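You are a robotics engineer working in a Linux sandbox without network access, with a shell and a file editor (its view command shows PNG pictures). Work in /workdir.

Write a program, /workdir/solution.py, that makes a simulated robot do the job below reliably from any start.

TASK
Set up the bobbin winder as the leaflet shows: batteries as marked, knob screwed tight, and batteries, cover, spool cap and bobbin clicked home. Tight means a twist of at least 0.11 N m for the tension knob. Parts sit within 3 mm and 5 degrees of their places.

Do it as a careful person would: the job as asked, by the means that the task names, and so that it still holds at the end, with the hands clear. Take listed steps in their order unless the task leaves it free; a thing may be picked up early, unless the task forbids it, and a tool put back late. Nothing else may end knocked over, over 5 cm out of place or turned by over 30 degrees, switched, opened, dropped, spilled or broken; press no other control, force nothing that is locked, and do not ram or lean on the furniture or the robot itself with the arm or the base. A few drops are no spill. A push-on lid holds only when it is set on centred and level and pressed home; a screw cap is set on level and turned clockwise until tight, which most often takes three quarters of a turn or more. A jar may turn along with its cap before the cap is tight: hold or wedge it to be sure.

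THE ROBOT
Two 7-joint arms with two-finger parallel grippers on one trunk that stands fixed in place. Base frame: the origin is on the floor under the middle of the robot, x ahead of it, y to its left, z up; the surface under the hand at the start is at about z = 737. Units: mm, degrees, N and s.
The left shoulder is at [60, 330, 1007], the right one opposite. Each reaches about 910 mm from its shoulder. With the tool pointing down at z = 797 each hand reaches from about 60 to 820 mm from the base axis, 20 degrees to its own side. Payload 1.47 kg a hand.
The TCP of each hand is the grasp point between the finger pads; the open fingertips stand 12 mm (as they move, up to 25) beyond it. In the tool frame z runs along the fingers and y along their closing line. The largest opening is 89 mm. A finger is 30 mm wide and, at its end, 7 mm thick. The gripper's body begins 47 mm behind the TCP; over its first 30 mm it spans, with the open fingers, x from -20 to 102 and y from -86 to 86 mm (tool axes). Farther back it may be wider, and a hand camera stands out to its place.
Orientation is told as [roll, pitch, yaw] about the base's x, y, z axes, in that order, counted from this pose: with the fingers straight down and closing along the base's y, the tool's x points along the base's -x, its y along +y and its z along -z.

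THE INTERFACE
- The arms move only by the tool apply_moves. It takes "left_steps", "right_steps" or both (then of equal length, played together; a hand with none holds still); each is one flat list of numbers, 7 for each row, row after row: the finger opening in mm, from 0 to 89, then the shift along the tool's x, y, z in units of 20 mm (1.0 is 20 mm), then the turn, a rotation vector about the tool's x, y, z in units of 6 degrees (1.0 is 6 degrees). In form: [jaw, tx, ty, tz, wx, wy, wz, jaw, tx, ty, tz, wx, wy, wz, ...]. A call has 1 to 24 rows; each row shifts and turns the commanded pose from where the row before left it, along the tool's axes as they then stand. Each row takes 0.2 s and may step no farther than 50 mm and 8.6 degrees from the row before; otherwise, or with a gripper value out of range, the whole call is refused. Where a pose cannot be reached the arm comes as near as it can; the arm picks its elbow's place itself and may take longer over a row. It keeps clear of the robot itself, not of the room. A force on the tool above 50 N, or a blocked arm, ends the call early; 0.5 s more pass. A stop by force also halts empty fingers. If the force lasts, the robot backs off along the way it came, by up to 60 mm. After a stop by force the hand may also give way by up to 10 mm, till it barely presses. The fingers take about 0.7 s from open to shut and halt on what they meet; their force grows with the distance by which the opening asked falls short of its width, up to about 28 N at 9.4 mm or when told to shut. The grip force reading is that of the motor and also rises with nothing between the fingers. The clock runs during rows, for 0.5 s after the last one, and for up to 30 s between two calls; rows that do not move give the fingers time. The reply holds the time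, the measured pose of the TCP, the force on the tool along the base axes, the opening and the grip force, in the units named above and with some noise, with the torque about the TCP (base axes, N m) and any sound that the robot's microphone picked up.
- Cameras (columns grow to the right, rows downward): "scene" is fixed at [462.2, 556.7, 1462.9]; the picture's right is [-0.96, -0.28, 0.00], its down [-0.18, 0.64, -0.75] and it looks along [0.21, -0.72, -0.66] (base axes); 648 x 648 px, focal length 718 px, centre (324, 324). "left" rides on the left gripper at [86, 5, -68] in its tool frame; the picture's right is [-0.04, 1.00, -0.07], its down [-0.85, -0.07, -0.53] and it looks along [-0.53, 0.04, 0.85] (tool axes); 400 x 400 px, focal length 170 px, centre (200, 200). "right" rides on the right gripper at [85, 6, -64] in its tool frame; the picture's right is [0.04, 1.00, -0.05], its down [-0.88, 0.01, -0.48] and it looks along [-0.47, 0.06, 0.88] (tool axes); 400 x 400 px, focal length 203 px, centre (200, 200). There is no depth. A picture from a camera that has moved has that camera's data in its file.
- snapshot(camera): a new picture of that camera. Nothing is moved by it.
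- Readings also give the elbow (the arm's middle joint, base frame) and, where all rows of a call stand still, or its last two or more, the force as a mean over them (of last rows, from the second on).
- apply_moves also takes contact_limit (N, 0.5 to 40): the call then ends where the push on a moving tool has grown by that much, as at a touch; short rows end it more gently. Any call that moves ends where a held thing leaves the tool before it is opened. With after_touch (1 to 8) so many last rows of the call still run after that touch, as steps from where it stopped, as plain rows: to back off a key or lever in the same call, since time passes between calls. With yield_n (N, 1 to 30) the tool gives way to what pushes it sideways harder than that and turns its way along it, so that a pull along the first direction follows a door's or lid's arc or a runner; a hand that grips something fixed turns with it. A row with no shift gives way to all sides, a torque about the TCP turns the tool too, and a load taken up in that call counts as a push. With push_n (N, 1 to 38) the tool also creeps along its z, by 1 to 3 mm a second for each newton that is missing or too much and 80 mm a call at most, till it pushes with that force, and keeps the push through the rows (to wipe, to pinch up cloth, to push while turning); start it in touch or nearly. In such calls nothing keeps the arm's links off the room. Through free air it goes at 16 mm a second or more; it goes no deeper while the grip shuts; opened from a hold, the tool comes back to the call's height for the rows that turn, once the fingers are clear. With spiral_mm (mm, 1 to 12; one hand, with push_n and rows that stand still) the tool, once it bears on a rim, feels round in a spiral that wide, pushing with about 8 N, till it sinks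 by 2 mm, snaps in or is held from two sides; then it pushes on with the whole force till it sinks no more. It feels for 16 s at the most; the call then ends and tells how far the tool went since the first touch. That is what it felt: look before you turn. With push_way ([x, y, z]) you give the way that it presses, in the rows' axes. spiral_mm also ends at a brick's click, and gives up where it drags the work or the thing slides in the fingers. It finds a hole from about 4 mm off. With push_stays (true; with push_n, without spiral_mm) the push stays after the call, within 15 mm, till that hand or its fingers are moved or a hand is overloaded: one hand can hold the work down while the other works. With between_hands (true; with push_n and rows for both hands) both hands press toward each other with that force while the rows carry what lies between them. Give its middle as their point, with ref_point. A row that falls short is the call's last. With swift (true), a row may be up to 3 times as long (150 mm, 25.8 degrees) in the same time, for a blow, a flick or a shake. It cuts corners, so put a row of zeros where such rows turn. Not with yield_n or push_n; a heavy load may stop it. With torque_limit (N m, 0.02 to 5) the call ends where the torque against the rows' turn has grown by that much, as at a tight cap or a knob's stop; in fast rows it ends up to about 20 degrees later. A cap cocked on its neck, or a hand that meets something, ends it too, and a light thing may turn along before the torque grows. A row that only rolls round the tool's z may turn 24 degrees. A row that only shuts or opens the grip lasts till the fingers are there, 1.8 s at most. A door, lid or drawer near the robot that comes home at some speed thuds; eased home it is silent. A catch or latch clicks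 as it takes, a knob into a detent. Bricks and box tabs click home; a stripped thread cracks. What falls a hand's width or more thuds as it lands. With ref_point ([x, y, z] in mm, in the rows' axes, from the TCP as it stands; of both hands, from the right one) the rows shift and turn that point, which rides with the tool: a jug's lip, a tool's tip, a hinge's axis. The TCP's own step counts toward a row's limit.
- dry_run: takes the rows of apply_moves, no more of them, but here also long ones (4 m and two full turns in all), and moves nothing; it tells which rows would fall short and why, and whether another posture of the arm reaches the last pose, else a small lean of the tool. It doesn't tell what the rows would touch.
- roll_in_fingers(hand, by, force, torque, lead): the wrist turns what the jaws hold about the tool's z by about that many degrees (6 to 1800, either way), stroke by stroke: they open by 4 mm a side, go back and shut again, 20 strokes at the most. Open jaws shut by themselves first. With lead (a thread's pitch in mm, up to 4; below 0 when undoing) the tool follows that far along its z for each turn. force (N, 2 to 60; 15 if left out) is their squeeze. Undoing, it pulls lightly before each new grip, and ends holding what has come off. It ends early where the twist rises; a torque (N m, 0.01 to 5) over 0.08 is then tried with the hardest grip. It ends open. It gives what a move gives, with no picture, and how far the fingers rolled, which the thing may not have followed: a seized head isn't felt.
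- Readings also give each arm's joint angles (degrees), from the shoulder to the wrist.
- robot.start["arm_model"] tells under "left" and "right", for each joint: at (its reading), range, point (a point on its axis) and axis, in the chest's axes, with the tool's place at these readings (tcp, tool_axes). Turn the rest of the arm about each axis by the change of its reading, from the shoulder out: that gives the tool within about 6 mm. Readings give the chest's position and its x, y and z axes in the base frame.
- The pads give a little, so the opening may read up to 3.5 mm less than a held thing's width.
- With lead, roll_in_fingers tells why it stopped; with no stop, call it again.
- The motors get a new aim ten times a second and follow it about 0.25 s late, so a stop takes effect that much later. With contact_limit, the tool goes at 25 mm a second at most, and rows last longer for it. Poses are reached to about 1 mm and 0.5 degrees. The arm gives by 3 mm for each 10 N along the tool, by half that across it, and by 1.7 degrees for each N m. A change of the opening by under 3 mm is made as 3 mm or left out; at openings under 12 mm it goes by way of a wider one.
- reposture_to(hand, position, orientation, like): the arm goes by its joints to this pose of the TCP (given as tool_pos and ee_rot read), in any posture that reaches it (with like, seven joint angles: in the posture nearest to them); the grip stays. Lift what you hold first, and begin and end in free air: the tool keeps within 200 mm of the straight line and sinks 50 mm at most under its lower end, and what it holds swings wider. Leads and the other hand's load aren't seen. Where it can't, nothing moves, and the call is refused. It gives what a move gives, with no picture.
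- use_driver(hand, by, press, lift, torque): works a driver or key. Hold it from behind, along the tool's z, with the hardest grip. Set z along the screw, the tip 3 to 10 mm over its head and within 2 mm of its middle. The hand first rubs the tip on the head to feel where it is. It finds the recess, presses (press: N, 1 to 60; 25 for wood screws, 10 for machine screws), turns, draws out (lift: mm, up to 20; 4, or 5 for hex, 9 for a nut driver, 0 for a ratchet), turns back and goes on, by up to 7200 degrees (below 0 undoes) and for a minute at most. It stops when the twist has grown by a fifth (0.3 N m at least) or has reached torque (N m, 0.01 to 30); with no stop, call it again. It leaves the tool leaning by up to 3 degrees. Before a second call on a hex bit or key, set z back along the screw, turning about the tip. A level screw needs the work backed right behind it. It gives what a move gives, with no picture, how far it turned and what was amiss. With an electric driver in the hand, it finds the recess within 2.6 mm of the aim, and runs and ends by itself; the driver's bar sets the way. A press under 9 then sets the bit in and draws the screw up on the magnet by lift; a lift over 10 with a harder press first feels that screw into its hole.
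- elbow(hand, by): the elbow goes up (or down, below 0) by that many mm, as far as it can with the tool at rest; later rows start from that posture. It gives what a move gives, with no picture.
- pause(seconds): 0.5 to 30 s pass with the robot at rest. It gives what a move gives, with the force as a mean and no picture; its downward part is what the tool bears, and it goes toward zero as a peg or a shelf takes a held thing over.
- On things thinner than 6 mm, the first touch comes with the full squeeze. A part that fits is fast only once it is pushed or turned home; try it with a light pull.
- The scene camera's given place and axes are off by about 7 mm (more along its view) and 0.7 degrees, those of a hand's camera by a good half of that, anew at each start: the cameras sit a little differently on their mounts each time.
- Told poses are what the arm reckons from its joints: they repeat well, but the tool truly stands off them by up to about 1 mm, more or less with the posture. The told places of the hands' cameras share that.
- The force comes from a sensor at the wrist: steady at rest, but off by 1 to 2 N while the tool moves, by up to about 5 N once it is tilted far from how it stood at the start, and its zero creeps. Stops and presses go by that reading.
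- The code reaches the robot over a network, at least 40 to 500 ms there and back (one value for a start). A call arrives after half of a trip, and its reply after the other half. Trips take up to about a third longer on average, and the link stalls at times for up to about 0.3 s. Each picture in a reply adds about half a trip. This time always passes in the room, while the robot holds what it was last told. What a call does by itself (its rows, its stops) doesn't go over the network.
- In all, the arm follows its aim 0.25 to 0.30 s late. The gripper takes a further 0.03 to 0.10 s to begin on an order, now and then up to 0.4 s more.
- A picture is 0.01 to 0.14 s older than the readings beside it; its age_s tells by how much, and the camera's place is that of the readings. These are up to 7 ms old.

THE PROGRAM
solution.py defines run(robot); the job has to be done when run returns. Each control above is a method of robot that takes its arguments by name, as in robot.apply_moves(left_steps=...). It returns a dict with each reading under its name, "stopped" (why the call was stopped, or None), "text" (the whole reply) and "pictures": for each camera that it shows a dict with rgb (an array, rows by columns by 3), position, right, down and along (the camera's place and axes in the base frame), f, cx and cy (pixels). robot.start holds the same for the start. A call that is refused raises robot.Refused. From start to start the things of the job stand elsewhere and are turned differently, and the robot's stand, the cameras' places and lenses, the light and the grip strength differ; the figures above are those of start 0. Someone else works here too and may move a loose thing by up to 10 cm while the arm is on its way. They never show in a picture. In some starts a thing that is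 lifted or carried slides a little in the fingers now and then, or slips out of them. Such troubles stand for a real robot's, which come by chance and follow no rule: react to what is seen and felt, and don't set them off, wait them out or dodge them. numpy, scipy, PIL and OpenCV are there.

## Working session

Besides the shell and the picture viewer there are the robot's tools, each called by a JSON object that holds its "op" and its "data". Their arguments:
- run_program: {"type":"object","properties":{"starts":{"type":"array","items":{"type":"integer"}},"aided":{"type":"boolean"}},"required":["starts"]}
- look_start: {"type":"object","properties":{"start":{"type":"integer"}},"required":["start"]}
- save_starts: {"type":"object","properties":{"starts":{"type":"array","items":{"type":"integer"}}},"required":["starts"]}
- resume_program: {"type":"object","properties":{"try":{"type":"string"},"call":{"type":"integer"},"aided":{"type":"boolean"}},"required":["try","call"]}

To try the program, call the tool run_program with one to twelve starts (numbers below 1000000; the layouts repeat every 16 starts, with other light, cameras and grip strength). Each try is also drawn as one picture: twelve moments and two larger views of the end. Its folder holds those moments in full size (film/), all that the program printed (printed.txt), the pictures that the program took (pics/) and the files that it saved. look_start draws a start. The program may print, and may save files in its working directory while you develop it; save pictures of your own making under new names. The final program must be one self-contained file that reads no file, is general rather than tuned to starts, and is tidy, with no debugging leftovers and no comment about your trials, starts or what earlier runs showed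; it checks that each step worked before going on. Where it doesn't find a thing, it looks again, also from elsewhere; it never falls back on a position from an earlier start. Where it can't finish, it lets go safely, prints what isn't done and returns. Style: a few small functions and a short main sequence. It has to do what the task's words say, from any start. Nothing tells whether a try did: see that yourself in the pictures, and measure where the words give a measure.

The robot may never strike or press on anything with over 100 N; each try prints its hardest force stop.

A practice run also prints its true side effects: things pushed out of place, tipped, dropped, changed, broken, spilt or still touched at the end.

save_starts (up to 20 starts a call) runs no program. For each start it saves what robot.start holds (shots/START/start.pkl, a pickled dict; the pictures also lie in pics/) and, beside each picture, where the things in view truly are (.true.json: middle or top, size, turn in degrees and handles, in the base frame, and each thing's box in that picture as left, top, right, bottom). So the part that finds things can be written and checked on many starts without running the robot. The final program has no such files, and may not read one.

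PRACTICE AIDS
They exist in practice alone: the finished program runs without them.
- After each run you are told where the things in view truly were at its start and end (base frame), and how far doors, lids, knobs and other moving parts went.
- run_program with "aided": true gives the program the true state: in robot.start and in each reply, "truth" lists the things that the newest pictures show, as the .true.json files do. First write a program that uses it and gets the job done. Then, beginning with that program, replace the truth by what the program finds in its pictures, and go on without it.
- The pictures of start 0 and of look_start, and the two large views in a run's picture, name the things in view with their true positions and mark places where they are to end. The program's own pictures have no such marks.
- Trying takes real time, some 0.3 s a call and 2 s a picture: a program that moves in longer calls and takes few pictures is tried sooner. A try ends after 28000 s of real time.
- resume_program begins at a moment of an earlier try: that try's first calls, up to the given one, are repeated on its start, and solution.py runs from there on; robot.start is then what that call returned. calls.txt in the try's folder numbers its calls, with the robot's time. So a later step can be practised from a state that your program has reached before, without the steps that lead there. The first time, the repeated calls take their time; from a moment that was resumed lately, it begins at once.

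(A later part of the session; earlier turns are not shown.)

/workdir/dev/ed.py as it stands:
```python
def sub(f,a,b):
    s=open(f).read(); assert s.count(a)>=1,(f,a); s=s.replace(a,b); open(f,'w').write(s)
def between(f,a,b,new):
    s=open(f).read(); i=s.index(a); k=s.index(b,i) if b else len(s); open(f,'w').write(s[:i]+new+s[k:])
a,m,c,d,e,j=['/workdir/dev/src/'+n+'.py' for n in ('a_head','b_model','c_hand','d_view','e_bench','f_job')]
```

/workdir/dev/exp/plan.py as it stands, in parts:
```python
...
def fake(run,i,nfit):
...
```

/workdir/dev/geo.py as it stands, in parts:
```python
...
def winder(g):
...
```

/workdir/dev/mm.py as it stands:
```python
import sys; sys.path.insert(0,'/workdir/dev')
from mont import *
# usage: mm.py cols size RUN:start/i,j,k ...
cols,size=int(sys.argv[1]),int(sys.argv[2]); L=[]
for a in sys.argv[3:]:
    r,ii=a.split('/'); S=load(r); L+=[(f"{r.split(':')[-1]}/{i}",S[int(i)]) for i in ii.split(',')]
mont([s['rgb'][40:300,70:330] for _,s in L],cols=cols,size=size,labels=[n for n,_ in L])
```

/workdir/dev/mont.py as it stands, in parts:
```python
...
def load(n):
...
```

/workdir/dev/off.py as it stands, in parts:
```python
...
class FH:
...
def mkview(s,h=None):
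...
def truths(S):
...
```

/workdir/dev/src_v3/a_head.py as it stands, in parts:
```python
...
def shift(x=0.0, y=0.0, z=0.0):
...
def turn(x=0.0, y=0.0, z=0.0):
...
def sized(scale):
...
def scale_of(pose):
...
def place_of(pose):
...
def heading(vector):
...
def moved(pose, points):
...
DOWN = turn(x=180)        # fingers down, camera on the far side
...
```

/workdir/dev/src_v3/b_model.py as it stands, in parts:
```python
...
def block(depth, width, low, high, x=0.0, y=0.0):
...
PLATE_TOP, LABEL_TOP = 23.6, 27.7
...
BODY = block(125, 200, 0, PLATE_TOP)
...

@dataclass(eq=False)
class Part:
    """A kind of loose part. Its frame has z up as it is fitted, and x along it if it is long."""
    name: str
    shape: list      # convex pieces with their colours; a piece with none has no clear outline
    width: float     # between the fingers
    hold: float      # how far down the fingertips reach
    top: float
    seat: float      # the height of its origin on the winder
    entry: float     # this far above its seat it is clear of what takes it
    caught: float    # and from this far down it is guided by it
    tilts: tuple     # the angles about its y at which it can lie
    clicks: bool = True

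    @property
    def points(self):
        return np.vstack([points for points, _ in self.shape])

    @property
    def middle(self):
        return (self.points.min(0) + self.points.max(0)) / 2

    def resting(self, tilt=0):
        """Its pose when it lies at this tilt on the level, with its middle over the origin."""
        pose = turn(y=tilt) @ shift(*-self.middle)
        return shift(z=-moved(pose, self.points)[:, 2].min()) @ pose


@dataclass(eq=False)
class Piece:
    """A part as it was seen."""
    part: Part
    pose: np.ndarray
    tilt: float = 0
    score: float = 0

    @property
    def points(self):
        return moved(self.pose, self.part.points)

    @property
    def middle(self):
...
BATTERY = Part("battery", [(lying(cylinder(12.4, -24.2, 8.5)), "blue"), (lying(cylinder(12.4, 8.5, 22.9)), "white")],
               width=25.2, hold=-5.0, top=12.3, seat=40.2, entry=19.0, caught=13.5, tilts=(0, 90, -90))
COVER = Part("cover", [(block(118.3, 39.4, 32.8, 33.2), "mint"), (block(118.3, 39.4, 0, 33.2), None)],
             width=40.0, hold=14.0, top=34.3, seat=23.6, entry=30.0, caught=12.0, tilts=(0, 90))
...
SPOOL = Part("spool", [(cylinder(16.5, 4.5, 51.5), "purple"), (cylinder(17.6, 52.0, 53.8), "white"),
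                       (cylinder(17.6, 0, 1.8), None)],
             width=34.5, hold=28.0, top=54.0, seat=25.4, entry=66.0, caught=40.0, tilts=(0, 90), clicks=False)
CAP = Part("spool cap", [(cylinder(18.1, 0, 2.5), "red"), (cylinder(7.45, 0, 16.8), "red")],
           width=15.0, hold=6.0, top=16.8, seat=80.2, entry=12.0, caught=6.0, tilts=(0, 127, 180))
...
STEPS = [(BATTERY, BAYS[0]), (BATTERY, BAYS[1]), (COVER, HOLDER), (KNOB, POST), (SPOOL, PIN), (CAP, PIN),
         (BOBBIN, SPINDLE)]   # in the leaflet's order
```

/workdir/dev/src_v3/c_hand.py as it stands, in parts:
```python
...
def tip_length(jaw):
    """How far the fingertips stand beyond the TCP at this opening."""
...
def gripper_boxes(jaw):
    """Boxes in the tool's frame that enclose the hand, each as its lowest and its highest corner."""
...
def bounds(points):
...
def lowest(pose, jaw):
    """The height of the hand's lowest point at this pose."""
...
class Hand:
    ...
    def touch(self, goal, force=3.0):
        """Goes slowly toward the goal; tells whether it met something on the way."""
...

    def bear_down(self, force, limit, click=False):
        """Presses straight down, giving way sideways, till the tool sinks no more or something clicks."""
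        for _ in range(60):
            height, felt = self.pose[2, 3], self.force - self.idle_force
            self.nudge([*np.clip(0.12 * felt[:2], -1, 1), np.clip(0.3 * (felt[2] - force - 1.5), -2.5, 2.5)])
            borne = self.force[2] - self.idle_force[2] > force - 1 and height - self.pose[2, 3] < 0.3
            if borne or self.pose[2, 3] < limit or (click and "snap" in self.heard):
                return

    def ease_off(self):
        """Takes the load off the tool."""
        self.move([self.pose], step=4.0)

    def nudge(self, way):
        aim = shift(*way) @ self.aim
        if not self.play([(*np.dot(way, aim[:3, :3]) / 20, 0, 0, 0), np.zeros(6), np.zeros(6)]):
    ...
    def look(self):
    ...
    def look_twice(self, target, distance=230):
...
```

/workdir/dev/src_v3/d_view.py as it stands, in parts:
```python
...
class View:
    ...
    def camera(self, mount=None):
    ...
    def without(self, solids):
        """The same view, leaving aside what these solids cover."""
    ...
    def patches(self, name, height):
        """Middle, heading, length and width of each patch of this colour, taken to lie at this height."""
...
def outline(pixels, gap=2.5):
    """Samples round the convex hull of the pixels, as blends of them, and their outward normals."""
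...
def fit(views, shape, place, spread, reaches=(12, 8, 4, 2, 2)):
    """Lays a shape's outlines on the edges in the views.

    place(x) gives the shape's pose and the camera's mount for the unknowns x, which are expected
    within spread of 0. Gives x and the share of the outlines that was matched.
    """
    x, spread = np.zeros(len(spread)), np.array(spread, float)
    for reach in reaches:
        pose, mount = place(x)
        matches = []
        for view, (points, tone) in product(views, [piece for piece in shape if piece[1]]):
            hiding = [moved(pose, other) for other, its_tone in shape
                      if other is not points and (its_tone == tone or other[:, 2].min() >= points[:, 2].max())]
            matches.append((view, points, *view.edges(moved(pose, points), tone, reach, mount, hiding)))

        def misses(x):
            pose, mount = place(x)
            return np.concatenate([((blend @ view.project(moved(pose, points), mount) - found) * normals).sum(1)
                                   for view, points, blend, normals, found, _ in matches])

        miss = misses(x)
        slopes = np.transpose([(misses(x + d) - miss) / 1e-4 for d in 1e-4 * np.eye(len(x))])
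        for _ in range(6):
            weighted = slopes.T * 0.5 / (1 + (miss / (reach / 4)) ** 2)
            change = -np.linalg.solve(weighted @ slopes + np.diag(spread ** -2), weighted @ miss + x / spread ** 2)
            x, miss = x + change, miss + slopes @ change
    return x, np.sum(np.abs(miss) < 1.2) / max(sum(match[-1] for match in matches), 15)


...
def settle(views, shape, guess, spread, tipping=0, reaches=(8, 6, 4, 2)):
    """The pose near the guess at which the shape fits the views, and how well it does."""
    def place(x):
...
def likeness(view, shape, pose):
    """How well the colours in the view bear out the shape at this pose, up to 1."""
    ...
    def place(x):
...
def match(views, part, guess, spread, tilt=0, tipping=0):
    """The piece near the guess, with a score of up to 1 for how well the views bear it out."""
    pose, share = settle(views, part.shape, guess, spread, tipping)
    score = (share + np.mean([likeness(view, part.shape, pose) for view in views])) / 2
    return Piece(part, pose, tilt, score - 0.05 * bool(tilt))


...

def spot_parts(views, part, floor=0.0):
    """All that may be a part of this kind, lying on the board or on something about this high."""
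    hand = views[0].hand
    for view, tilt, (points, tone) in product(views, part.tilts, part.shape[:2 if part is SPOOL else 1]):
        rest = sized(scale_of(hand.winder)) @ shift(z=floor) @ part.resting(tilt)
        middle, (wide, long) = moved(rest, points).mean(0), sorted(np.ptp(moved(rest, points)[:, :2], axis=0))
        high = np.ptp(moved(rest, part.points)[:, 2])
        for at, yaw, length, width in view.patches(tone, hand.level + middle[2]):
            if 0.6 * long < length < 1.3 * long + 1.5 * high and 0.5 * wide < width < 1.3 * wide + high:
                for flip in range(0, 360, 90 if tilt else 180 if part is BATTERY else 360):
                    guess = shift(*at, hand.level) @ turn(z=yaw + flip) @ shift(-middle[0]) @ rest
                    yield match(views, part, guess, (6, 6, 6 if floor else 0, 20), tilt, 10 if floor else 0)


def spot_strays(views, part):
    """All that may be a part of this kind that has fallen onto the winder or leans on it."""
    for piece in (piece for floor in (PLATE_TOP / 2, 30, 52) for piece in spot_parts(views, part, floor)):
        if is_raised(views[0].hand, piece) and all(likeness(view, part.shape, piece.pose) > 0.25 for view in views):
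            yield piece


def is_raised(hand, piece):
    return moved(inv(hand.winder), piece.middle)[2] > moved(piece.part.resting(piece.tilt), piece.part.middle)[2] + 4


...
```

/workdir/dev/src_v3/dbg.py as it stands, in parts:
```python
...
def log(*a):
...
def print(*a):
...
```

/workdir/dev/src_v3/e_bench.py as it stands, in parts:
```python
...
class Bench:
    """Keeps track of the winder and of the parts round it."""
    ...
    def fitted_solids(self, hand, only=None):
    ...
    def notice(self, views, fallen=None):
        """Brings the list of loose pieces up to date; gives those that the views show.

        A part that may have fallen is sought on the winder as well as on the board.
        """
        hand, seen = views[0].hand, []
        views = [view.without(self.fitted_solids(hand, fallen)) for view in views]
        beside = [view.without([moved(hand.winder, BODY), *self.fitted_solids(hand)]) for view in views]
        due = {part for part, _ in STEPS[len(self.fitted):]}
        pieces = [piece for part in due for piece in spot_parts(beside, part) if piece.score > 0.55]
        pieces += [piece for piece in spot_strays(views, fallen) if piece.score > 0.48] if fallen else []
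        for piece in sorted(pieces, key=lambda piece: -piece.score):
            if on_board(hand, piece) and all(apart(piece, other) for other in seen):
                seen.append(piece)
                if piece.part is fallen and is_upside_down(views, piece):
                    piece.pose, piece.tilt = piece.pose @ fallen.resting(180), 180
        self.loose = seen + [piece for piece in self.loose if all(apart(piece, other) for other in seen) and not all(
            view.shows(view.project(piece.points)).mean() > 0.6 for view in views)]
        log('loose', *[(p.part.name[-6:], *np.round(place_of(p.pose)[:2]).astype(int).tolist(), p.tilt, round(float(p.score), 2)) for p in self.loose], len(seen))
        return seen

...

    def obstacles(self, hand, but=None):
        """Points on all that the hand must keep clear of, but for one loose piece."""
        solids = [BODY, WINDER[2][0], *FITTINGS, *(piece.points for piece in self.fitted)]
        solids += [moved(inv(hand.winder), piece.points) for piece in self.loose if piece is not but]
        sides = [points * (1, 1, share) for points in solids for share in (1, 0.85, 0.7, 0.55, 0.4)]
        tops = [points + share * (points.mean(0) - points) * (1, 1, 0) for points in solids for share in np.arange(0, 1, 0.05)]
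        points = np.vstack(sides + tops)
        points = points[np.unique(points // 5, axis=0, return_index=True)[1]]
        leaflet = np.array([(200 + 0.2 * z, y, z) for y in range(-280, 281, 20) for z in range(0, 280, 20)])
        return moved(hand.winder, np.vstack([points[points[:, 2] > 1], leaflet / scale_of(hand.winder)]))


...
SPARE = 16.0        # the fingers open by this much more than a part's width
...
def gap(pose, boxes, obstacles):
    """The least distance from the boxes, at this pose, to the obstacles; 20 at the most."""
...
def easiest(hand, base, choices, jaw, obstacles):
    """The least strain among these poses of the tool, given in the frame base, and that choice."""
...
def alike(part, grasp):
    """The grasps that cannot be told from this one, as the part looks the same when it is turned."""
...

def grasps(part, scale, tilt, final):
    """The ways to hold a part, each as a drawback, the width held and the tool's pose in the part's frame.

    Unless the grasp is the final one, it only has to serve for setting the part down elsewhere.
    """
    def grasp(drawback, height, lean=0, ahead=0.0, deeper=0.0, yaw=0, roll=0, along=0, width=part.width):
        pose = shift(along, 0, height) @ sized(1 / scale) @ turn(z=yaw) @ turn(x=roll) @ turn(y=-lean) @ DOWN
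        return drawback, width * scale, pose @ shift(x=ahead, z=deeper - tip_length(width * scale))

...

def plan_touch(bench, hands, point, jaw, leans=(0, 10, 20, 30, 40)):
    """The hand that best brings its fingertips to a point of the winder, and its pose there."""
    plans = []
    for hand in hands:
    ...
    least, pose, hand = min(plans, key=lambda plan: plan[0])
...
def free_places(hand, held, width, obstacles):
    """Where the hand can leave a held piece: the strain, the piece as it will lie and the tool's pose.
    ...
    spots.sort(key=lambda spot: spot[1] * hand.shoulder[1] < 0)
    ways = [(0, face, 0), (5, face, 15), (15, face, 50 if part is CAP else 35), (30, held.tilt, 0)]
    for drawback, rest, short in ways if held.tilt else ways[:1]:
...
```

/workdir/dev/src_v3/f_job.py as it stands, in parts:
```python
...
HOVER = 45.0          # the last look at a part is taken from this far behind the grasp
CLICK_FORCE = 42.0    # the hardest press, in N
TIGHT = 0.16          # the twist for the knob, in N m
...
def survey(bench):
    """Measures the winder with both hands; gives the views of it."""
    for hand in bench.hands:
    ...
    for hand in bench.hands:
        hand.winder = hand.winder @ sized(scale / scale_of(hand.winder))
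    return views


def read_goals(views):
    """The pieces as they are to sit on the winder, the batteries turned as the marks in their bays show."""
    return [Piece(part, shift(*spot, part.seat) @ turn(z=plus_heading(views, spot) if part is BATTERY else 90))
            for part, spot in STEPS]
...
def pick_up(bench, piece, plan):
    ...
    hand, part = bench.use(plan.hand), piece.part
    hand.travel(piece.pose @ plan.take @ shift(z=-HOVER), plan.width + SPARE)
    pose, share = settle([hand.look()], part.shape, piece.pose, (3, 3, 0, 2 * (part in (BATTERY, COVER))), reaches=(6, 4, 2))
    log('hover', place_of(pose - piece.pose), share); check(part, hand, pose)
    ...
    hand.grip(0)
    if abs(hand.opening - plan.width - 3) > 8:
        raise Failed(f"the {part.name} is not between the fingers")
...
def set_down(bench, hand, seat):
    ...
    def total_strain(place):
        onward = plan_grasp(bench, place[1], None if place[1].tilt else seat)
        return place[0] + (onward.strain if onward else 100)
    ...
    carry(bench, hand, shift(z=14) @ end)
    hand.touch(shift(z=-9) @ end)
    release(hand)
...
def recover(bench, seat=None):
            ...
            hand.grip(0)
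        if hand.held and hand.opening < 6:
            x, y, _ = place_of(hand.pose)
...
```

```bash
cd /workdir && python3 dev/mm.py 3 420 20:44/23,24,25 20:43/$(grep -A3 "TROUBLE dropped" runs/020_start43/log.txt >/dev/null; awk '/===== spool cap/{f=1} f&&/TROUBLE/{g=1} g&&/shot/{print $3}' runs/020_start43/log.txt | sed -n 3,5p | paste -sd,) 20:40/$(awk '/===== spool cap/{f=1} f&&/TROUBLE/{g=1} g&&/shot/{print $3}' runs/020_start40/log.txt | sed -n 3,4p | paste -sd,) 20:41/$(awk '/===== spool cap/{f=1} f&&/TROUBLE/{g=1} g&&/shot/{print $3}' runs/020_start41/log.txt | sed -n 3p | paste -sd,); ls runs/020_start44/pics | head; cat dev/mont.py | head -30
```

```text
000_left.json
000_left.png
000_right.json
000_right.png
000_scene.json
000_scene.png
006_right.json
006_right.png
010_right.json
010_right.png
import sys,pickle,cv2,numpy as np,glob
def rundir(n):
    n=str(n).split(':')
    return glob.glob(f'/workdir/runs/{int(n[0]):03d}_'+(f'start{n[1]}' if len(n)>1 else '*'))[0]
def load(n):
    return pickle.load(open(rundir(n)+'/shots.pkl','rb'))
def mont(ims, out='/workdir/pics/v.png', cols=2, size=640, labels=None):
    rows=(len(ims)+cols-1)//cols
    h=int(size*ims[0].shape[0]/ims[0].shape[1])
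    M=np.zeros((rows*h,cols*size,3),np.uint8)
    for i,im in enumerate(ims):
        im=cv2.resize(np.ascontiguousarray(im),(size,h),interpolation=cv2.INTER_CUBIC)
        if im.ndim==2: im=np.dstack([im]*3)
        if labels: cv2.putText(im,str(labels[i]),(4,14),0,0.5,(255,255,0),1)
        M[(i//cols)*h:(i//cols+1)*h,(i%cols)*size:(i%cols+1)*size]=im
    cv2.imwrite(out,M[...,::-1])
if __name__=='__main__':
    S=load(sys.argv[1]); idx=eval(sys.argv[2]) if len(sys.argv)>2 else range(len(S))
    cols=int(sys.argv[3]) if len(sys.argv)>3 else 2
    size=int(sys.argv[4]) if len(sys.argv)>4 else 640
    crop=eval(sys.argv[5]) if len(sys.argv)>5 else None
    mont([S[i]['rgb'] if crop is None else S[i]['rgb'][crop[1]:crop[3],crop[0]:crop[2]] for i in idx],cols=cols,size=size,labels=[f"{i} {S[i].get('tag','')}" for i in idx])
```

View /workdir/pics/v.png

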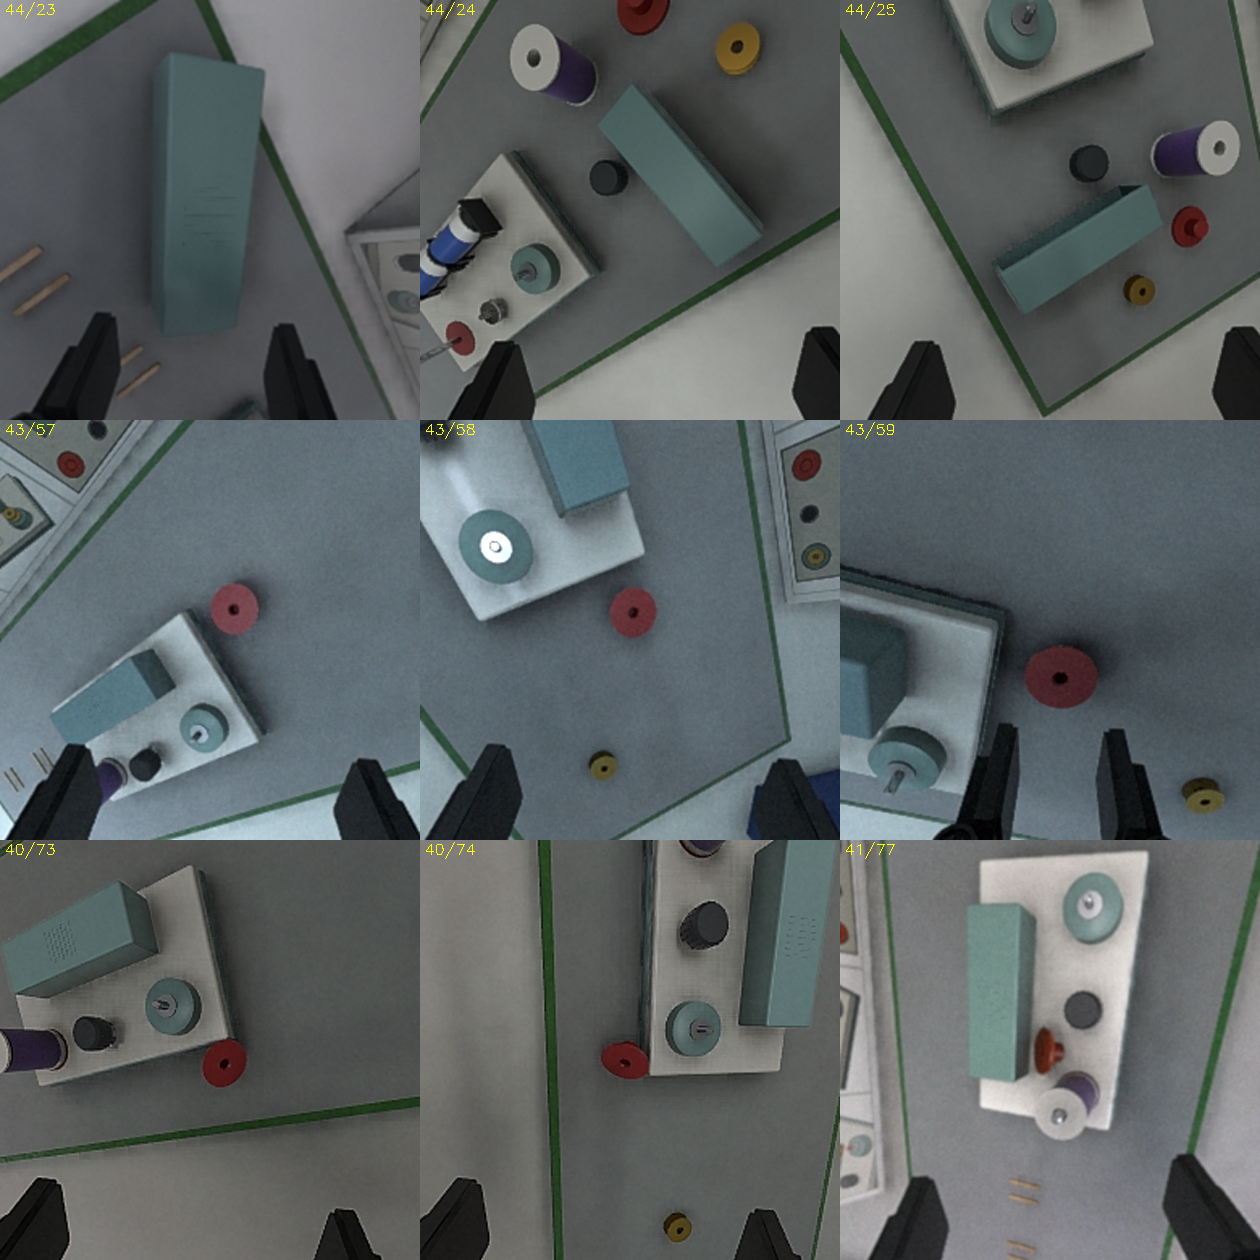

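```bash
cd /workdir && cat > dev/stats.py <<'EOF'
import sys,re,glob,collections,numpy as np
D=collections.defaultdict(list)
for r in sys.argv[1:]:
  for d in glob.glob(f'/workdir/runs/{int(r):03d}_start*'):
    part='survey'
    for l in open(d+'/log.txt'):
        v=lambda k=0: np.array([float(x) for x in re.findall(r'\[([^]]*)\]',l)[k].split(',')])
        if l.startswith('====='): part=l.split()[-1]
        elif l.startswith('hover'): D['hover',part].append(float(l.split()[-1]))
        elif l.startswith('seated') and float(l.split()[-1])>.3: D['seated',part].append(float(l.split()[-1]))
        elif l.startswith('winder'): D['winder',part].append(float(l.split()[-1]))
        elif l.startswith('measure'): D['measure',part].append(float(l.split()[-1]))
        elif l.startswith('spot'): D['spot',part].append(float(l.split()[-1]))
        elif l.startswith('mark'): D['mark',part].append(abs(float(l.split()[-1])))
        elif l.startswith('touched'): D['touched',part].append(float(l.split()[1]))
        elif l.startswith('plan'): D['score',part].append(float(l.split()[-2]))
        elif l.startswith('pressed'): D['drift',part].append(np.hypot(*v()[:2])); D['height',part].append(v()[2])
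for k in sorted(D):
    x=np.sort(D[k]); print(*k,len(x),'low',x[:6].round(2).tolist(),'med',np.median(x).round(2),'high',x[-4:].round(2).tolist())
EOF
python3 dev/stats.py 15 16 19 20
```

```text
drift battery 39 low [0.14, 0.3, 0.3, 0.5, 0.56, 0.58] med 1.49 high [4.82, 5.1, 7.28, 7.84]
drift bobbin 14 low [0.25, 0.3, 0.33, 0.36, 0.55, 0.64] med 0.67 high [0.89, 0.9, 0.94, 1.58]
drift cap 14 low [0.15, 0.16, 0.2, 0.25, 0.32, 0.34] med 0.46 high [0.6, 0.79, 0.88, 0.94]
drift cover 18 low [0.16, 0.23, 0.29, 0.34, 0.38, 0.39] med 0.53 high [0.91, 0.92, 0.99, 1.11]
drift knob 34 low [0.06, 0.09, 0.13, 0.14, 0.16, 0.16] med 0.33 high [0.68, 0.72, 0.77, 0.88]
drift spool 17 low [0.07, 0.27, 0.3, 0.38, 0.38, 0.45] med 0.55 high [0.71, 0.8, 0.9, 1.11]
height battery 39 low [-2.61, -2.23, -0.86, -0.81, -0.52, -0.35] med 0.22 high [1.27, 1.28, 1.36, 1.59]
height bobbin 14 low [-0.62, -0.26, -0.17, -0.15, -0.12, -0.05] med -0.02 high [0.07, 0.14, 0.17, 0.21]
height cap 14 low [-0.57, -0.53, -0.38, -0.24, -0.13, -0.13] med -0.08 high [0.08, 0.13, 0.32, 0.33]
height cover 18 low [-0.92, -0.74, -0.66, -0.64, -0.62, -0.59] med -0.55 high [-0.43, -0.12, -0.1, -0.03]
height knob 34 low [-0.49, -0.49, -0.47, -0.45, -0.41, -0.37] med 2.11 high [6.4, 6.53, 6.63, 6.64]
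height spool 17 low [-0.07, -0.06, 0.0, 0.06, 0.11, 0.16] med 0.3 high [0.53, 0.64, 0.72, 0.76]
hover battery 41 low [0.09, 0.63, 0.65, 0.65, 0.65, 0.65] med 0.69 high [0.81, 0.82, 0.83, 0.83]
hover bobbin 16 low [0.0, 0.77, 0.81, 0.85, 0.85, 0.86] med 0.88 high [0.91, 0.92, 0.93, 0.93]
hover cap 28 low [0.0, 0.87, 0.88, 0.93, 0.98, 0.98] med 1.0 high [1.0, 1.0, 1.0, 1.0]
hover cover 32 low [0.06, 0.4, 0.4, 0.4, 0.41, 0.42] med 0.82 high [0.96, 0.98, 0.98, 0.99]
hover knob 31 low [0.14, 0.54, 0.62, 0.66, 0.69, 0.73] med 0.88 high [1.0, 1.0, 1.0, 1.0]
hover spool 31 low [0.0, 0.29, 0.29, 0.32, 0.48, 0.51] med 0.72 high [0.88, 0.91, 0.93, 0.97]
mark survey 38 low [34.19, 35.8, 36.95, 37.34, 37.52, 38.18] med 43.35 high [49.97, 50.05, 51.71, 54.57]
measure survey 76 low [0.91, 0.91, 0.91, 0.91, 0.91, 0.91] med 0.94 high [0.97, 0.97, 0.97, 0.97]
score battery 41 low [0.78, 0.78, 0.8, 0.8, 0.81, 0.82] med 0.85 high [0.92, 0.92, 0.93, 0.93]
score bobbin 16 low [0.83, 0.9, 0.92, 0.96, 0.96, 0.96] med 0.98 high [0.99, 0.99, 1.0, 1.0]
score cap 28 low [0.88, 0.91, 0.91, 0.91, 0.92, 0.92] med 0.94 high [0.96, 0.96, 0.96, 0.97]
score cover 32 low [0.67, 0.69, 0.7, 0.72, 0.72, 0.73] med 0.94 high [0.97, 0.97, 0.98, 0.98]
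score knob 31 low [0.0, 0.0, 0.0, 0.78, 0.78, 0.88] med 0.97 high [0.98, 0.98, 0.98, 0.99]
score spool 31 low [0.72, 0.74, 0.75, 0.76, 0.79, 0.8] med 0.87 high [0.91, 0.91, 0.91, 0.92]
seated battery 40 low [0.33, 0.69, 0.69, 0.69, 0.72, 0.72] med 0.76 high [0.81, 0.81, 0.82, 0.85]
seated bobbin 14 low [0.65, 0.66, 0.68, 0.71, 0.83, 0.84] med 0.85 high [0.86, 0.87, 0.89, 0.9]
seated cap 14 low [0.91, 0.91, 0.94, 0.94, 0.94, 0.95] med 0.95 high [0.96, 0.97, 0.97, 0.98]
seated cover 18 low [0.82, 0.86, 0.87, 0.87, 0.87, 0.87] med 0.9 high [0.93, 0.95, 0.95, 0.95]
seated knob 17 low [0.84, 0.88, 0.89, 0.89, 0.9, 0.9] med 0.91 high [0.93, 0.93, 0.93, 0.94]
seated spool 17 low [0.61, 0.66, 0.71, 0.75, 0.76, 0.78] med 0.8 high [0.83, 0.83, 0.84, 0.84]
spot battery 2 low [0.79, 0.82] med 0.8 high [0.79, 0.82]
spot survey 14 low [0.98, 0.98, 0.98, 0.98, 0.98, 0.98] med 0.99 high [0.99, 0.99, 1.0, 1.0]
touched survey 38 low [-0.97, -0.8, -0.8, -0.43, -0.4, -0.3] med 0.18 high [1.1, 1.29, 1.31, 1.37]
winder battery 79 low [0.51, 0.56, 0.66, 0.67, 0.72, 0.73] med 0.94 high [0.97, 0.97, 0.98, 0.98]
winder bobbin 29 low [0.82, 0.84, 0.89, 0.92, 0.93, 0.94] med 0.96 high [0.99, 1.0, 1.0, 1.0]
winder cap 54 low [0.95, 0.95, 0.96, 0.97, 0.97, 0.97] med 0.99 high [1.0, 1.0, 1.0, 1.0]
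winder cover 47 low [0.76, 0.81, 0.83, 0.84, 0.84, 0.85] med 0.93 high [1.0, 1.0, 1.0, 1.0]
winder knob 47 low [0.75, 0.8, 0.81, 0.81, 0.85, 0.86] med 0.97 high [0.98, 0.98, 0.99, 0.99]
winder spool 39 low [0.74, 0.78, 0.79, 0.79, 0.79, 0.8] med 0.96 high [0.99, 0.99, 1.0, 1.0]
```

```bash
cd /workdir && cat > dev/exp/cap.py <<'EOF'
from plan import *
for run,i in (('20:43',57),('20:40',73),('20:41',77)):
    b,V=fake(run,i,5); T=truths(load(run)[:i+2])['spool cap'][0]; print(run,T['centre'],T['tilt'])
    hand=V[0].hand
    beside = [view.without([moved(hand.winder, BODY), *b.fitted_solids(hand)]) for view in V]
    for nm,L,VV in (('board',spot_parts(beside,CAP),beside),('stray',spot_strays(V,CAP),V)):
        for p in sorted(L,key=lambda p:-p.score)[:7]: print('  ',nm,p.tilt,p.middle.round(1),round(p.score,2),[round(likeness(v,CAP.shape,p.pose),2) for v in VV])
    print([v.camera()[:3,3].round() for v in V])
EOF
cd dev/exp && python3 cap.py
```

```text
20:43 [692.0, -109.0, 749.0] 180
   board 180 [ 691.  -108.2  749.2] 0.91 [np.float64(0.9), np.float64(0.94)]
   board 180 [ 691.  -108.2  749.2] 0.91 [np.float64(0.9), np.float64(0.94)]
   board 180 [ 691.  -108.2  749.2] 0.91 [np.float64(0.9), np.float64(0.94)]
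   board 180 [ 691.  -108.2  749.2] 0.91 [np.float64(0.9), np.float64(0.94)]
   board 180 [ 691.  -108.2  749.2] 0.91 [np.float64(0.9), np.float64(0.93)]
   board 180 [ 691.  -108.2  749.2] 0.91 [np.float64(0.9), np.float64(0.93)]
   board 180 [ 691.  -108.2  749.2] 0.91 [np.float64(0.9), np.float64(0.93)]
   stray 0 [ 690.6 -108.4  764.5] 0.96 [np.float64(0.9), np.float64(0.93)]
   stray 0 [ 690.6 -108.4  764.5] 0.95 [np.float64(0.9), np.float64(0.92)]
   stray 0 [ 690.5 -108.5  765.2] 0.95 [np.float64(0.9), np.float64(0.92)]
   stray 0 [ 690.4 -108.4  765.2] 0.95 [np.float64(0.89), np.float64(0.92)]
   stray 127 [ 687.7 -107.8  761.1] 0.71 [np.float64(0.9), np.float64(0.84)]
   stray 127 [ 688.1 -107.4  756.7] 0.7 [np.float64(0.93), np.float64(0.94)]
   stray 127 [ 688.8 -111.   760.4] 0.68 [np.float64(0.87), np.float64(0.91)]
[array([ 676., -186.,  991.]), array([623., -53., 988.])]
20:40 [608.0, -83.0, 751.0] 129
   board 127 [607.8 -83.4 751.4] 0.91 [np.float64(0.96), np.float64(0.95)]
   board 127 [607.8 -83.4 751.4] 0.91 [np.float64(0.95), np.float64(0.95)]
   board 127 [607.9 -83.9 751.4] 0.9 [np.float64(0.96), np.float64(0.9)]
   board 127 [608.  -83.9 751.4] 0.9 [np.float64(0.96), np.float64(0.9)]
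   board 0 [607.8 -83.  748.7] 0.68 [np.float64(0.97), np.float64(0.68)]
   board 0 [607.4 -82.6 748.7] 0.67 [np.float64(0.98), np.float64(0.67)]
   board 180 [606.1 -86.3 748.7] 0.63 [np.float64(0.92), np.float64(0.72)]
   stray 127 [600.6 -90.9 759.9] 0.73 [np.float64(0.94), np.float64(0.68)]
   stray 127 [600.6 -90.3 758.7] 0.7 [np.float64(0.95), np.float64(0.69)]
   stray 0 [607.  -84.8 758.1] 0.69 [np.float64(0.9), np.float64(0.73)]
   stray 0 [606.8 -85.1 759.2] 0.69 [np.float64(0.9), np.float64(0.74)]
   stray 180 [601.  -90.6 756.5] 0.65 [np.float64(0.85), np.float64(0.7)]
   stray 180 [601.  -90.6 756.5] 0.65 [np.float64(0.85), np.float64(0.7)]
   stray 180 [601.  -90.6 756.5] 0.65 [np.float64(0.85), np.float64(0.7)]
[array([ 587., -173.,  994.]), array([536., -44., 997.])]
20:41 [628.0, -7.0, 779.0] 129
   board 127 [860.5 -98.9 755.5] 0.32 [np.float64(0.62), np.float64(0.46)]
   board 127 [857.2 -98.2 755.5] 0.3 [np.float64(0.48), np.float64(0.45)]
   board 0 [ 880.1 -105.   752.8] 0.27 [np.float64(0.36), np.float64(0.31)]
   board 127 [ 861.3 -101.4  755.5] 0.27 [np.float64(0.6), np.float64(0.41)]
   board 0 [978.3  54.1 752.8] 0.25 [np.float64(0.34), np.float64(0.0)]
   board 127 [864.2 -99.4 755.5] 0.25 [np.float64(0.49), np.float64(0.28)]
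   board 127 [951.2  51.  755.5] 0.24 [np.float64(0.39), np.float64(0.0)]
   stray 127 [626.7  -8.3 779.4] 0.75 [np.float64(0.78), np.float64(0.77)]
   stray 127 [627.   -7.9 779. ] 0.75 [np.float64(0.79), np.float64(0.78)]
   stray 127 [627.4  -8.1 776.4] 0.72 [np.float64(0.8), np.float64(0.79)]
   stray 127 [627.3  -8.2 776.2] 0.72 [np.float64(0.8), np.float64(0.78)]
   stray 0 [639.6  -9.1 791.9] 0.52 [np.float64(0.45), np.float64(0.54)]
   stray 0 [638.6  -8.4 796.4] 0.5 [np.float64(0.43), np.float64(0.54)]
   stray 127 [635.3 -13.8 767.1] 0.49 [np.float64(0.53), np.float64(0.78)]
[array([ 561.,  -43., 1005.]), array([ 627.,   81., 1002.])]
```

```bash
cd /workdir/dev && cat > /tmp/e1.py <<'EOF'
from ed import *
# ---- model
sub(m,'''    """A kind of loose part. Its frame has z up as it is fitted, and x along it if it is long."""''','''    """A kind of loose part. Its frame has z up as it is fitted."""''')
sub(m,'''        return shift(z=-moved(pose, self.points)[:, 2].min()) @ pose
''','''        return shift(z=-moved(pose, self.points)[:, 2].min()) @ pose

    def seen_at(self, tilt):
        """Its shape as it is made out at this tilt; of the cover, only the upper face has a clear outline."""
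        heights = moved(self.resting(tilt), self.points)[:, 2]
        return [(self.points[heights > heights.max() - 1], "mint"), *self.shape] if self is COVER else self.shape
''')
sub(m,'''    @property
    def middle(self):
        return moved(self.pose, self.part.middle)
''','''    @property
    def middle(self):
        return moved(self.pose, self.part.middle)

    @property
    def shape(self):
        return self.part.seen_at(self.tilt)
''')
sub(m,'''[(block(118.3, 39.4, 32.8, 33.2), "mint"), (block(118.3, 39.4, 0, 33.2), None)]''','''[(block(39.5, 118.4, 0, 33.0), None)]''')
# ---- view
sub(d,'''            hiding = [moved(pose, other) for other, its_tone in shape
                      if other is not points and (its_tone == tone or other[:, 2].min() >= points[:, 2].max())]''','''            hiding = [moved(pose, other) for other, its_tone in shape if its_tone and other is not points
                      and (its_tone == tone or other[:, 2].min() >= points[:, 2].max())]''')
sub(d,'''    pose, share = settle(views, part.shape, guess, spread, tipping)
    score = (share + np.mean([likeness(view, part.shape, pose) for view in views])) / 2''','''    shape = part.seen_at(tilt)
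    pose, share = settle(views, shape, guess, spread, tipping)
    score = (share + np.mean([likeness(view, shape, pose) for view in views])) / 2''')
between(d,'def spot_parts','def is_raised','''def spot_parts(views, part, floor=0.0):
    """All that may be a part of this kind, lying on the board or on something about this high."""
    hand = views[0].hand
    for view, tilt, index in product(views, part.tilts, range(2 if part is SPOOL else 1)):
        points, tone = part.seen_at(tilt)[index]
        rest = sized(scale_of(hand.winder)) @ shift(z=floor) @ part.resting(tilt)
        middle, (wide, long) = moved(rest, points).mean(0), sorted(np.ptp(moved(rest, points)[:, :2], axis=0))
        high = np.ptp(moved(rest, part.points)[:, 2])
        for at, yaw, length, width in view.patches(tone, hand.level + middle[2]):
            if 0.6 * long < length < 1.3 * long + 1.5 * high and 0.5 * wide < width < 1.3 * wide + high:
                for flip in (90,) if part is COVER else range(0, 360, 90 if tilt else 180 if part is BATTERY else 360):
                    guess = shift(*at, hand.level) @ turn(z=yaw + flip) @ shift(-middle[0]) @ rest
                    yield match(views, part, guess, (6, 6, 6 if floor else 0, 20), tilt, 10 if floor else 0)


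def spot_strays(views, part, support):
    """All that may be a part of this kind that has fallen onto these points of support or leans on them."""
    for piece in (piece for floor in (PLATE_TOP / 2, 30, 52) for piece in spot_parts(views, part, floor)):
        if (is_raised(views[0].hand, piece) and gap(piece.pose, bounds(part.points), support) < 5
                and all(likeness(view, piece.shape, piece.pose) > 0.25 for view in views)):
            yield piece


''')
# ---- bench
sub(e,'''        pieces += [piece for piece in spot_strays(views, fallen) if piece.score > 0.48] if fallen else []
        for piece in sorted(pieces, key=lambda piece: -piece.score):''','''        if fallen:
            pieces += [piece for piece in spot_strays(views, fallen, self.obstacles(hand, self.loose)) if piece.score > 0.48]
        for piece in sorted(pieces, key=lambda piece: 0.08 * is_raised(hand, piece) - piece.score):''')
sub(e,'''    def obstacles(self, hand, but=None):
        """Points on all that the hand must keep clear of, but for one loose piece."""''','''    def obstacles(self, hand, but=()):
        """Points on all that the hand must keep clear of, but for some loose pieces."""''')
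sub(e,'if piece is not but]','if piece not in but]')
between(e,'def grasps(','def plan_touch','''@dataclass
class Grasp:
    """A way to hold a part."""
    drawback: float
    width: float   # of the part between the fingers
    jaw: float     # the opening on the way there
    poses: list    # of the tool in the part's frame; any one of them will do


def fitting_grasps(part, scale):
    """The ways to hold an upright part for putting it on its seat."""
    def grasp(drawback, height, lean=0, ahead=0.0, deeper=0.0, yaw=90, roll=0):
        width = part.width * scale
        pose = sized(1 / scale) @ shift(z=height * scale + (15 - ahead) * abs(np.sin(np.radians(lean)))) @ turn(z=yaw)
        pose = pose @ turn(x=roll) @ turn(y=-lean) @ DOWN @ shift(x=ahead, z=deeper - tip_length(width))
        return Grasp(drawback, width, width + SPARE, alike(part, pose))

    if part is BATTERY:
        return [grasp(abs(lean) / 5, 0, lean, 0, -part.hold, yaw) for lean in range(-20, 31, 10) for yaw in (0, 180)]
    if part is COVER:
        rolled = [grasp(6 + lean / 10, 31.5 - 20 * np.tan(np.radians(abs(roll))), lean, 0.44 * lean, 2.5, roll=roll)
                  for lean, roll in product((0, 10, 20), (-26, -20, 20, 26))]
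        return [grasp(0, part.hold, lean) for lean in range(-20, 41, 10)] + rolled + [grasp(8, 25.5)]
    return [grasp(0, part.hold, lean, min(0.44 * lean, 11)) for lean in range(0, 41, 10)]


def rough_grasps(part, scale, tilt):
    """Ways to hold a part that lies at this tilt, good enough for setting it down elsewhere."""
    level = shift(*part.middle) @ sized(1 / scale) @ turn(y=-tilt)
    is_round = (part is BATTERY) == bool(tilt % 180) and part is not COVER
    slants = [(roll, 0) for roll in (0, 13, -13, 25, -25)] + [(0, lean) for lean in (20, -20, 38, -38, 60, -60)]
    for yaw, (roll, lean) in product(range(0, 360, 90 if part is COVER else 15), slants):
        pose = level @ turn(z=yaw) @ turn(roll, lean) @ DOWN
        length, width, _ = np.ptp(moved(inv(pose), part.points), axis=0)
        askew, aside = yaw % 90 > 0 and not is_round, max(8, length / 2 - 20)
        if width < 70 and not (askew and lean):
            yield Grasp(4 + abs(roll) / 4 + 30 * askew, width, width + SPARE / 2,
                        [pose @ shift(x, 0, z - tip_length(width)) for z, x in product((4, -2), (0, aside, -aside))])


@dataclass
class Plan:
    """How a part is taken up and put on, with the tool's poses in the part's frame at both ends."""
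    strain: float
    hand: Hand
    grasp: Grasp
    take: np.ndarray
    put: np.ndarray


def plan_grasp(bench, piece, seat=None):
    """The easiest way to bring a piece to its seat or, if none is given, to a free place; None if there is no way."""
    part, best, least = piece.part, None, np.inf
    grasps = [] if piece.tilt else fitting_grasps(part, bench.scale)
    grasps += rough_grasps(part, bench.scale, piece.tilt) if seat is None else []
    obstacles = {hand: bench.obstacles(hand, but=[piece]) for hand in bench.hands}
    for grasp, hand in product(sorted(grasps, key=lambda grasp: grasp.drawback), bench.hands):
        taking, take = easiest(hand, piece.pose, grasp.poses, grasp.jaw, obstacles[hand])
        held = Piece(part, inv(take), piece.tilt)
        if grasp.drawback + taking >= least or gap(np.eye(4), gripper_boxes(grasp.width)[-5:], held.points) < 2:
            continue
        if seat is None:
            putting, put = next(free_places(hand, held, grasp.width, obstacles[hand]), [np.inf])[0], take
        else:
            goal = hand.winder @ seat @ shift(z=part.caught / 2)
            putting, put = easiest(hand, goal, grasp.poses, grasp.width + SPARE / 2, obstacles[hand])
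        if grasp.drawback + taking + putting < least:
            least = grasp.drawback + taking + putting
            best = Plan(least, hand, grasp, take, put)
    return best


''')
sub(e,'''    ways = [(0, face, 0), (5, face, 15), (15, face, 50 if part is CAP else 35), (30, held.tilt, 0)]''','''    base, _, height = np.ptp(moved(part.resting(face), part.points), axis=0)
    ways = [(0, face, 0), (5, face, 15), (15, face, 0.7 * heading((height, base))), (30, held.tilt, 0)]''')
# ---- job
sub(j,'if part is BATTERY else 90))','if part is BATTERY else 0))')
sub(j,'plan.width + SPARE)','plan.grasp.jaw)')
sub(j,'settle([hand.look()], part.shape,','settle([hand.look()], piece.shape,')
sub(j,'    if abs(hand.opening - plan.width - 3) > 8:','    if not EMPTY < hand.opening < plan.grasp.width + 11:')
sub(j,'hand.opening < 6:','hand.opening < EMPTY:')
sub(j,'CLICK_FORCE =','EMPTY = 6.0           # fingers that shut to less than this hold nothing\nCLICK_FORCE =')
sub(j,'''        onward = plan_grasp(bench, place[1], None if place[1].tilt else seat)''','''        onward = seat is not None and plan_grasp(bench, place[1], seat)''')
sub(j,'''    hand.touch(shift(z=-9) @ end)''','''    hand.touch(shift(z=max(-9, hand.level + 1 - lowest(end, hand.opening + 10))) @ end)''')
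sub(j,'''    """Measures the winder with both hands; gives the views of it."""''','''    """Measures the winder with both hands and sees what lies on either side; gives the views of the winder."""''')
sub(j,'''        hand.winder = hand.winder @ sized(scale / scale_of(hand.winder))
''','''        hand.winder = hand.winder @ sized(scale / scale_of(hand.winder))
    for y in (-230, 230):
        bench.notice(bench.look_twice(moved(rough, (30, y, 0)), 280))
''')
between(c,'    def bear_down','    def ease_off','''    def bear_down(self, force, limit, click=False):
        """Presses straight down, giving way sideways, till the tool sinks no more.

        For a click, it keeps to the spot where it began and ends at the sound.
        """
        start = self.pose
        for _ in range(60):
            height, felt = self.pose[2, 3], self.force - self.idle_force
            aside = 0.12 * felt + 0.5 * click * place_of(start - self.pose)
            self.nudge([*np.clip(aside[:2], -1, 1), np.clip(0.3 * (felt[2] - force - 1.5), -2.5, 2.5)])
            borne = self.force[2] - self.idle_force[2] > force - 1 and height - self.pose[2, 3] < 0.3
            if borne or self.pose[2, 3] < limit or (click and "snap" in self.heard):
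                return

''')
EOF
python3 /tmp/e1.py 2>&1 || PYTHONPATH=. python3 /tmp/e1.py; cat > exp/plan.py <<'EOF'
import sys; sys.path.insert(0,'/workdir/dev')
from off import *
import off
def seat_of(n):
    p,s=STEPS[n]; return shift(*s,p.seat)@turn(z=-90 if p is BATTERY else 0)
def fake(run,i,nfit):
    S=load(run); b=Bench.__new__(Bench); b.hands=b.right,b.left=FH('right'),FH('left'); b.loose=[]
    for h in b.hands: h.winder=S[i]['winder']; h.mount=S[i]['mount']
    b.fitted=[Piece(STEPS[n][0],seat_of(n)) for n in range(nfit)]
    h=b.right if S[i]['cam']=='right' else b.left
    return b,[mkview(S[i],h),mkview(S[i+1],h)]
def rl(p): return 'roll',round(np.degrees(np.arcsin(p[2,1]))),'lean',round(np.degrees(np.arcsin(p[2,0])))
def chain(b,piece,nfit):
    part,s=STEPS[nfit]; seat=seat_of(nfit)
    for _ in range(4):
        t=time.time()
        if not piece.tilt and not is_raised(b.right,piece) and plan_grasp(b,piece,seat): print('   direct'); return
        p=plan_grasp(b,piece)
        if not p: print('   NONE',round(time.time()-t,1)); return
        b.loose=[q for q in b.loose if q is not piece]
        places=list(islice(free_places(p.hand,Piece(part,inv(p.take),piece.tilt),p.grasp.width,b.obstacles(p.hand)),30))
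        e,new,end=min(places,key=lambda pl:pl[0])
        print('  ',p.hand.name,round(p.strain,1),'w',round(p.grasp.width),'take',*rl(piece.pose@p.take),'put',*rl(end),round(e,1),new.tilt,'sec',round(time.time()-t,1))
        piece=new; b.loose.insert(0,piece)
if __name__=='__main__':
    off.log=lambda *a: print('  ',*a) if a[0].startswith('NOTE') else 0
    for run,i,n in (('20:44',21,2),('20:44',24,2),('20:43',57,5),('20:40',73,5),('20:41',77,5),('20:42',32,3),('18:20',34,2),('18:20',39,2),('18:23',44,2),('18:21',58,2),('18:21',14,0),('18:21',35,1),('17:23',47,3)):
        b,V=fake(run,i,n); part=STEPS[n][0]
        P=[p for p in b.notice(V,part) if p.part is part]; print(run,i,part.name,[(p.middle.round(),p.tilt,round(float(p.score),2)) for p in P]); chain(b,P[0],n)
    for n,tilt in ((4,90),(5,127),(6,90)):
        for yaw in (0,100,200,300):
            b,V=fake('17:23',42,n); part=STEPS[n][0]; print(part.name,tilt,yaw)
            chain(b,Piece(part,b.right.winder@shift(20,-190)@turn(z=yaw)@part.resting(tilt),tilt),n)
EOF
grep shot ../runs/020_start42/log.txt | sed -n 29,36p; cd exp; time python3 plan.py
```

```text
Traceback (most recent call last):
  File "/tmp/e1.py", line 1, in <module>
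    from ed import *
ModuleNotFoundError: No module named 'ed'
#216 shot 28 right look_at<look_twice
#220 shot 29 right pick_up<fetch
#232 shot 30 right look_at<look_twice
#235 shot 31 right look_at<look_twice
#238 shot 32 right look_at<look_twice
#241 shot 33 right look_at<look_twice
#244 shot 34 right look_at<look_twice
#247 shot 35 right look_at<look_twice
   NOTE hollow 0.97 0.95
20:44 21 cover [(array([842., 123., 767.]), 0, 0.95)]
   left 14.8 w 42 take roll 26 lean 9 put roll 26 lean 9 3.5 0 sec 0.1
   direct
20:44 24 cover [(array([ 593., -308.,  769.]), 90, 0.92)]
   right 26.8 w 35 take roll 0 lean 0 put roll 55 lean 0 21.4 0 sec 0.2
   direct
20:43 57 spool cap [(array([ 691., -108.,  749.]), 180, 0.91)]
   right 11.9 w 37 take roll 0 lean 0 put roll 0 lean 53 6.2 127 sec 0.6
   left 29.4 w 37 take roll 0 lean -38 put roll 0 lean 43 20.1 0 sec 0.4
   direct
20:40 73 spool cap [(array([608., -83., 751.]), 127, 0.91)]
   left 69.0 w 32 take roll 0 lean 0 put roll 0 lean 0 30.8 127 sec 0.8
   left 36.7 w 37 take roll 0 lean 0 put roll 0 lean 0 30.7 127 sec 0.5
   left 36.3 w 37 take roll 0 lean 0 put roll 0 lean 0 30.7 127 sec 0.4
   left 36.3 w 37 take roll 0 lean 0 put roll 0 lean 0 30.7 127 sec 0.4
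20:41 77 spool cap [(array([627.,  -8., 779.]), 127, 0.75)]
   right 75.3 w 24 take roll 24 lean 1 put roll -53 lean -15 22.4 0 sec 1.4
   direct
20:42 32 tension knob [(array([702.,  16., 776.]), 90, 0.81)]
   right 21.3 w 26 take roll 0 lean 60 put roll 0 lean -30 4.5 0 sec 0.8
   direct
   NOTE hollow 0.95 0.97
18:20 34 cover [(array([803., 252., 755.]), 0, 0.92)]
   direct
   NOTE hollow 0.6 0.73
18:20 39 cover [(array([793., 127., 755.]), 180, 0.9)]
   left 25.2 w 47 take roll -25 lean 0 put roll 50 lean 0 10.8 90 sec 0.1
   left 26.3 w 31 take roll 0 lean 0 put roll 55 lean 0 21.3 0 sec 0.1
   direct
   NOTE hollow 0.8 0.57
18:23 44 cover [(array([714., 104., 772.]), 180, 0.85)]
   left 25.1 w 49 take roll -25 lean 0 put roll 50 lean 0 10.7 90 sec 0.1
   left 26.4 w 33 take roll 0 lean 0 put roll 55 lean 0 21.2 0 sec 0.2
   direct
   NOTE hollow 0.96 0.93
18:21 58 cover [(array([831.,  22., 773.]), 0, 0.98)]
   NONE 0.1
18:21 14 battery [(array([728., -61., 825.]), -90, 0.54)]
   right 19.3 w 26 take roll -8 lean -7 put roll 0 lean 55 11.3 0 sec 2.3
   direct
18:21 35 battery [(array([798., 131., 768.]), 0, 0.77)]
   direct
   NOTE hollow 0.51 0.2
17:23 47 tension knob [(array([ 627., -195.,  764.]), 180, 0.98)]
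   left 16.0 w 25 take roll 0 lean -38 put roll 0 lean 52 6.0 90 sec 1.6
   left 18.3 w 25 take roll 0 lean -20 put roll 0 lean 55 11.3 0 sec 0.6
   direct
spool 90 0
   right 18.2 w 35 take roll 0 lean -20 put roll 0 lean 55 11.2 0 sec 0.5
   direct
spool 90 100
   left 19.7 w 35 take roll 0 lean 38 put roll 0 lean -37 9.7 0 sec 0.4
   direct
spool 90 200
   right 19.0 w 35 take roll 0 lean 38 put roll 0 lean -37 9.6 0 sec 0.4
   direct
spool 90 300
   right 31.3 w 59 take roll -13 lean 0 put roll 54 lean 0 21.1 0 sec 0.5
   direct
spool cap 127 0
   right 28.8 w 36 take roll 0 lean -20 put roll 0 lean 61 21.9 0 sec 0.4
   direct
spool cap 127 100
   right 36.5 w 36 take roll 0 lean 0 put roll 0 lean 0 30.7 127 sec 0.4
   right 28.8 w 36 take roll 0 lean -38 put roll 0 lean 43 20.1 0 sec 0.4
   direct
spool cap 127 200
   right 36.9 w 36 take roll 0 lean 0 put roll 0 lean 0 30.7 127 sec 0.4
   right 29.0 w 36 take roll 0 lean 60 put roll 0 lean -21 17.9 0 sec 0.4
   direct
spool cap 127 300
   right 36.2 w 36 take roll 0 lean 0 put roll 0 lean 0 30.7 127 sec 0.4
   right 28.8 w 36 take roll 0 lean -38 put roll 0 lean 43 20.1 0 sec 0.4
   direct
bobbin 90 0
   right 18.2 w 24 take roll 0 lean -20 put roll 0 lean 55 11.2 0 sec 0.4
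   direct
bobbin 90 100
   right 25.8 w 10 take roll 0 lean 0 put roll -43 lean 0 20.7 0 sec 0.4
   direct
bobbin 90 200
   right 25.2 w 24 take roll 0 lean 20 put roll 0 lean -23 18.0 0 sec 0.4
   direct
bobbin 90 300
   right 25.6 w 24 take roll 0 lean 0 put roll 0 lean 43 20.0 0 sec 0.4
   direct
real	0m54.524s
user	0m53.786s
sys	0m0.442s
```

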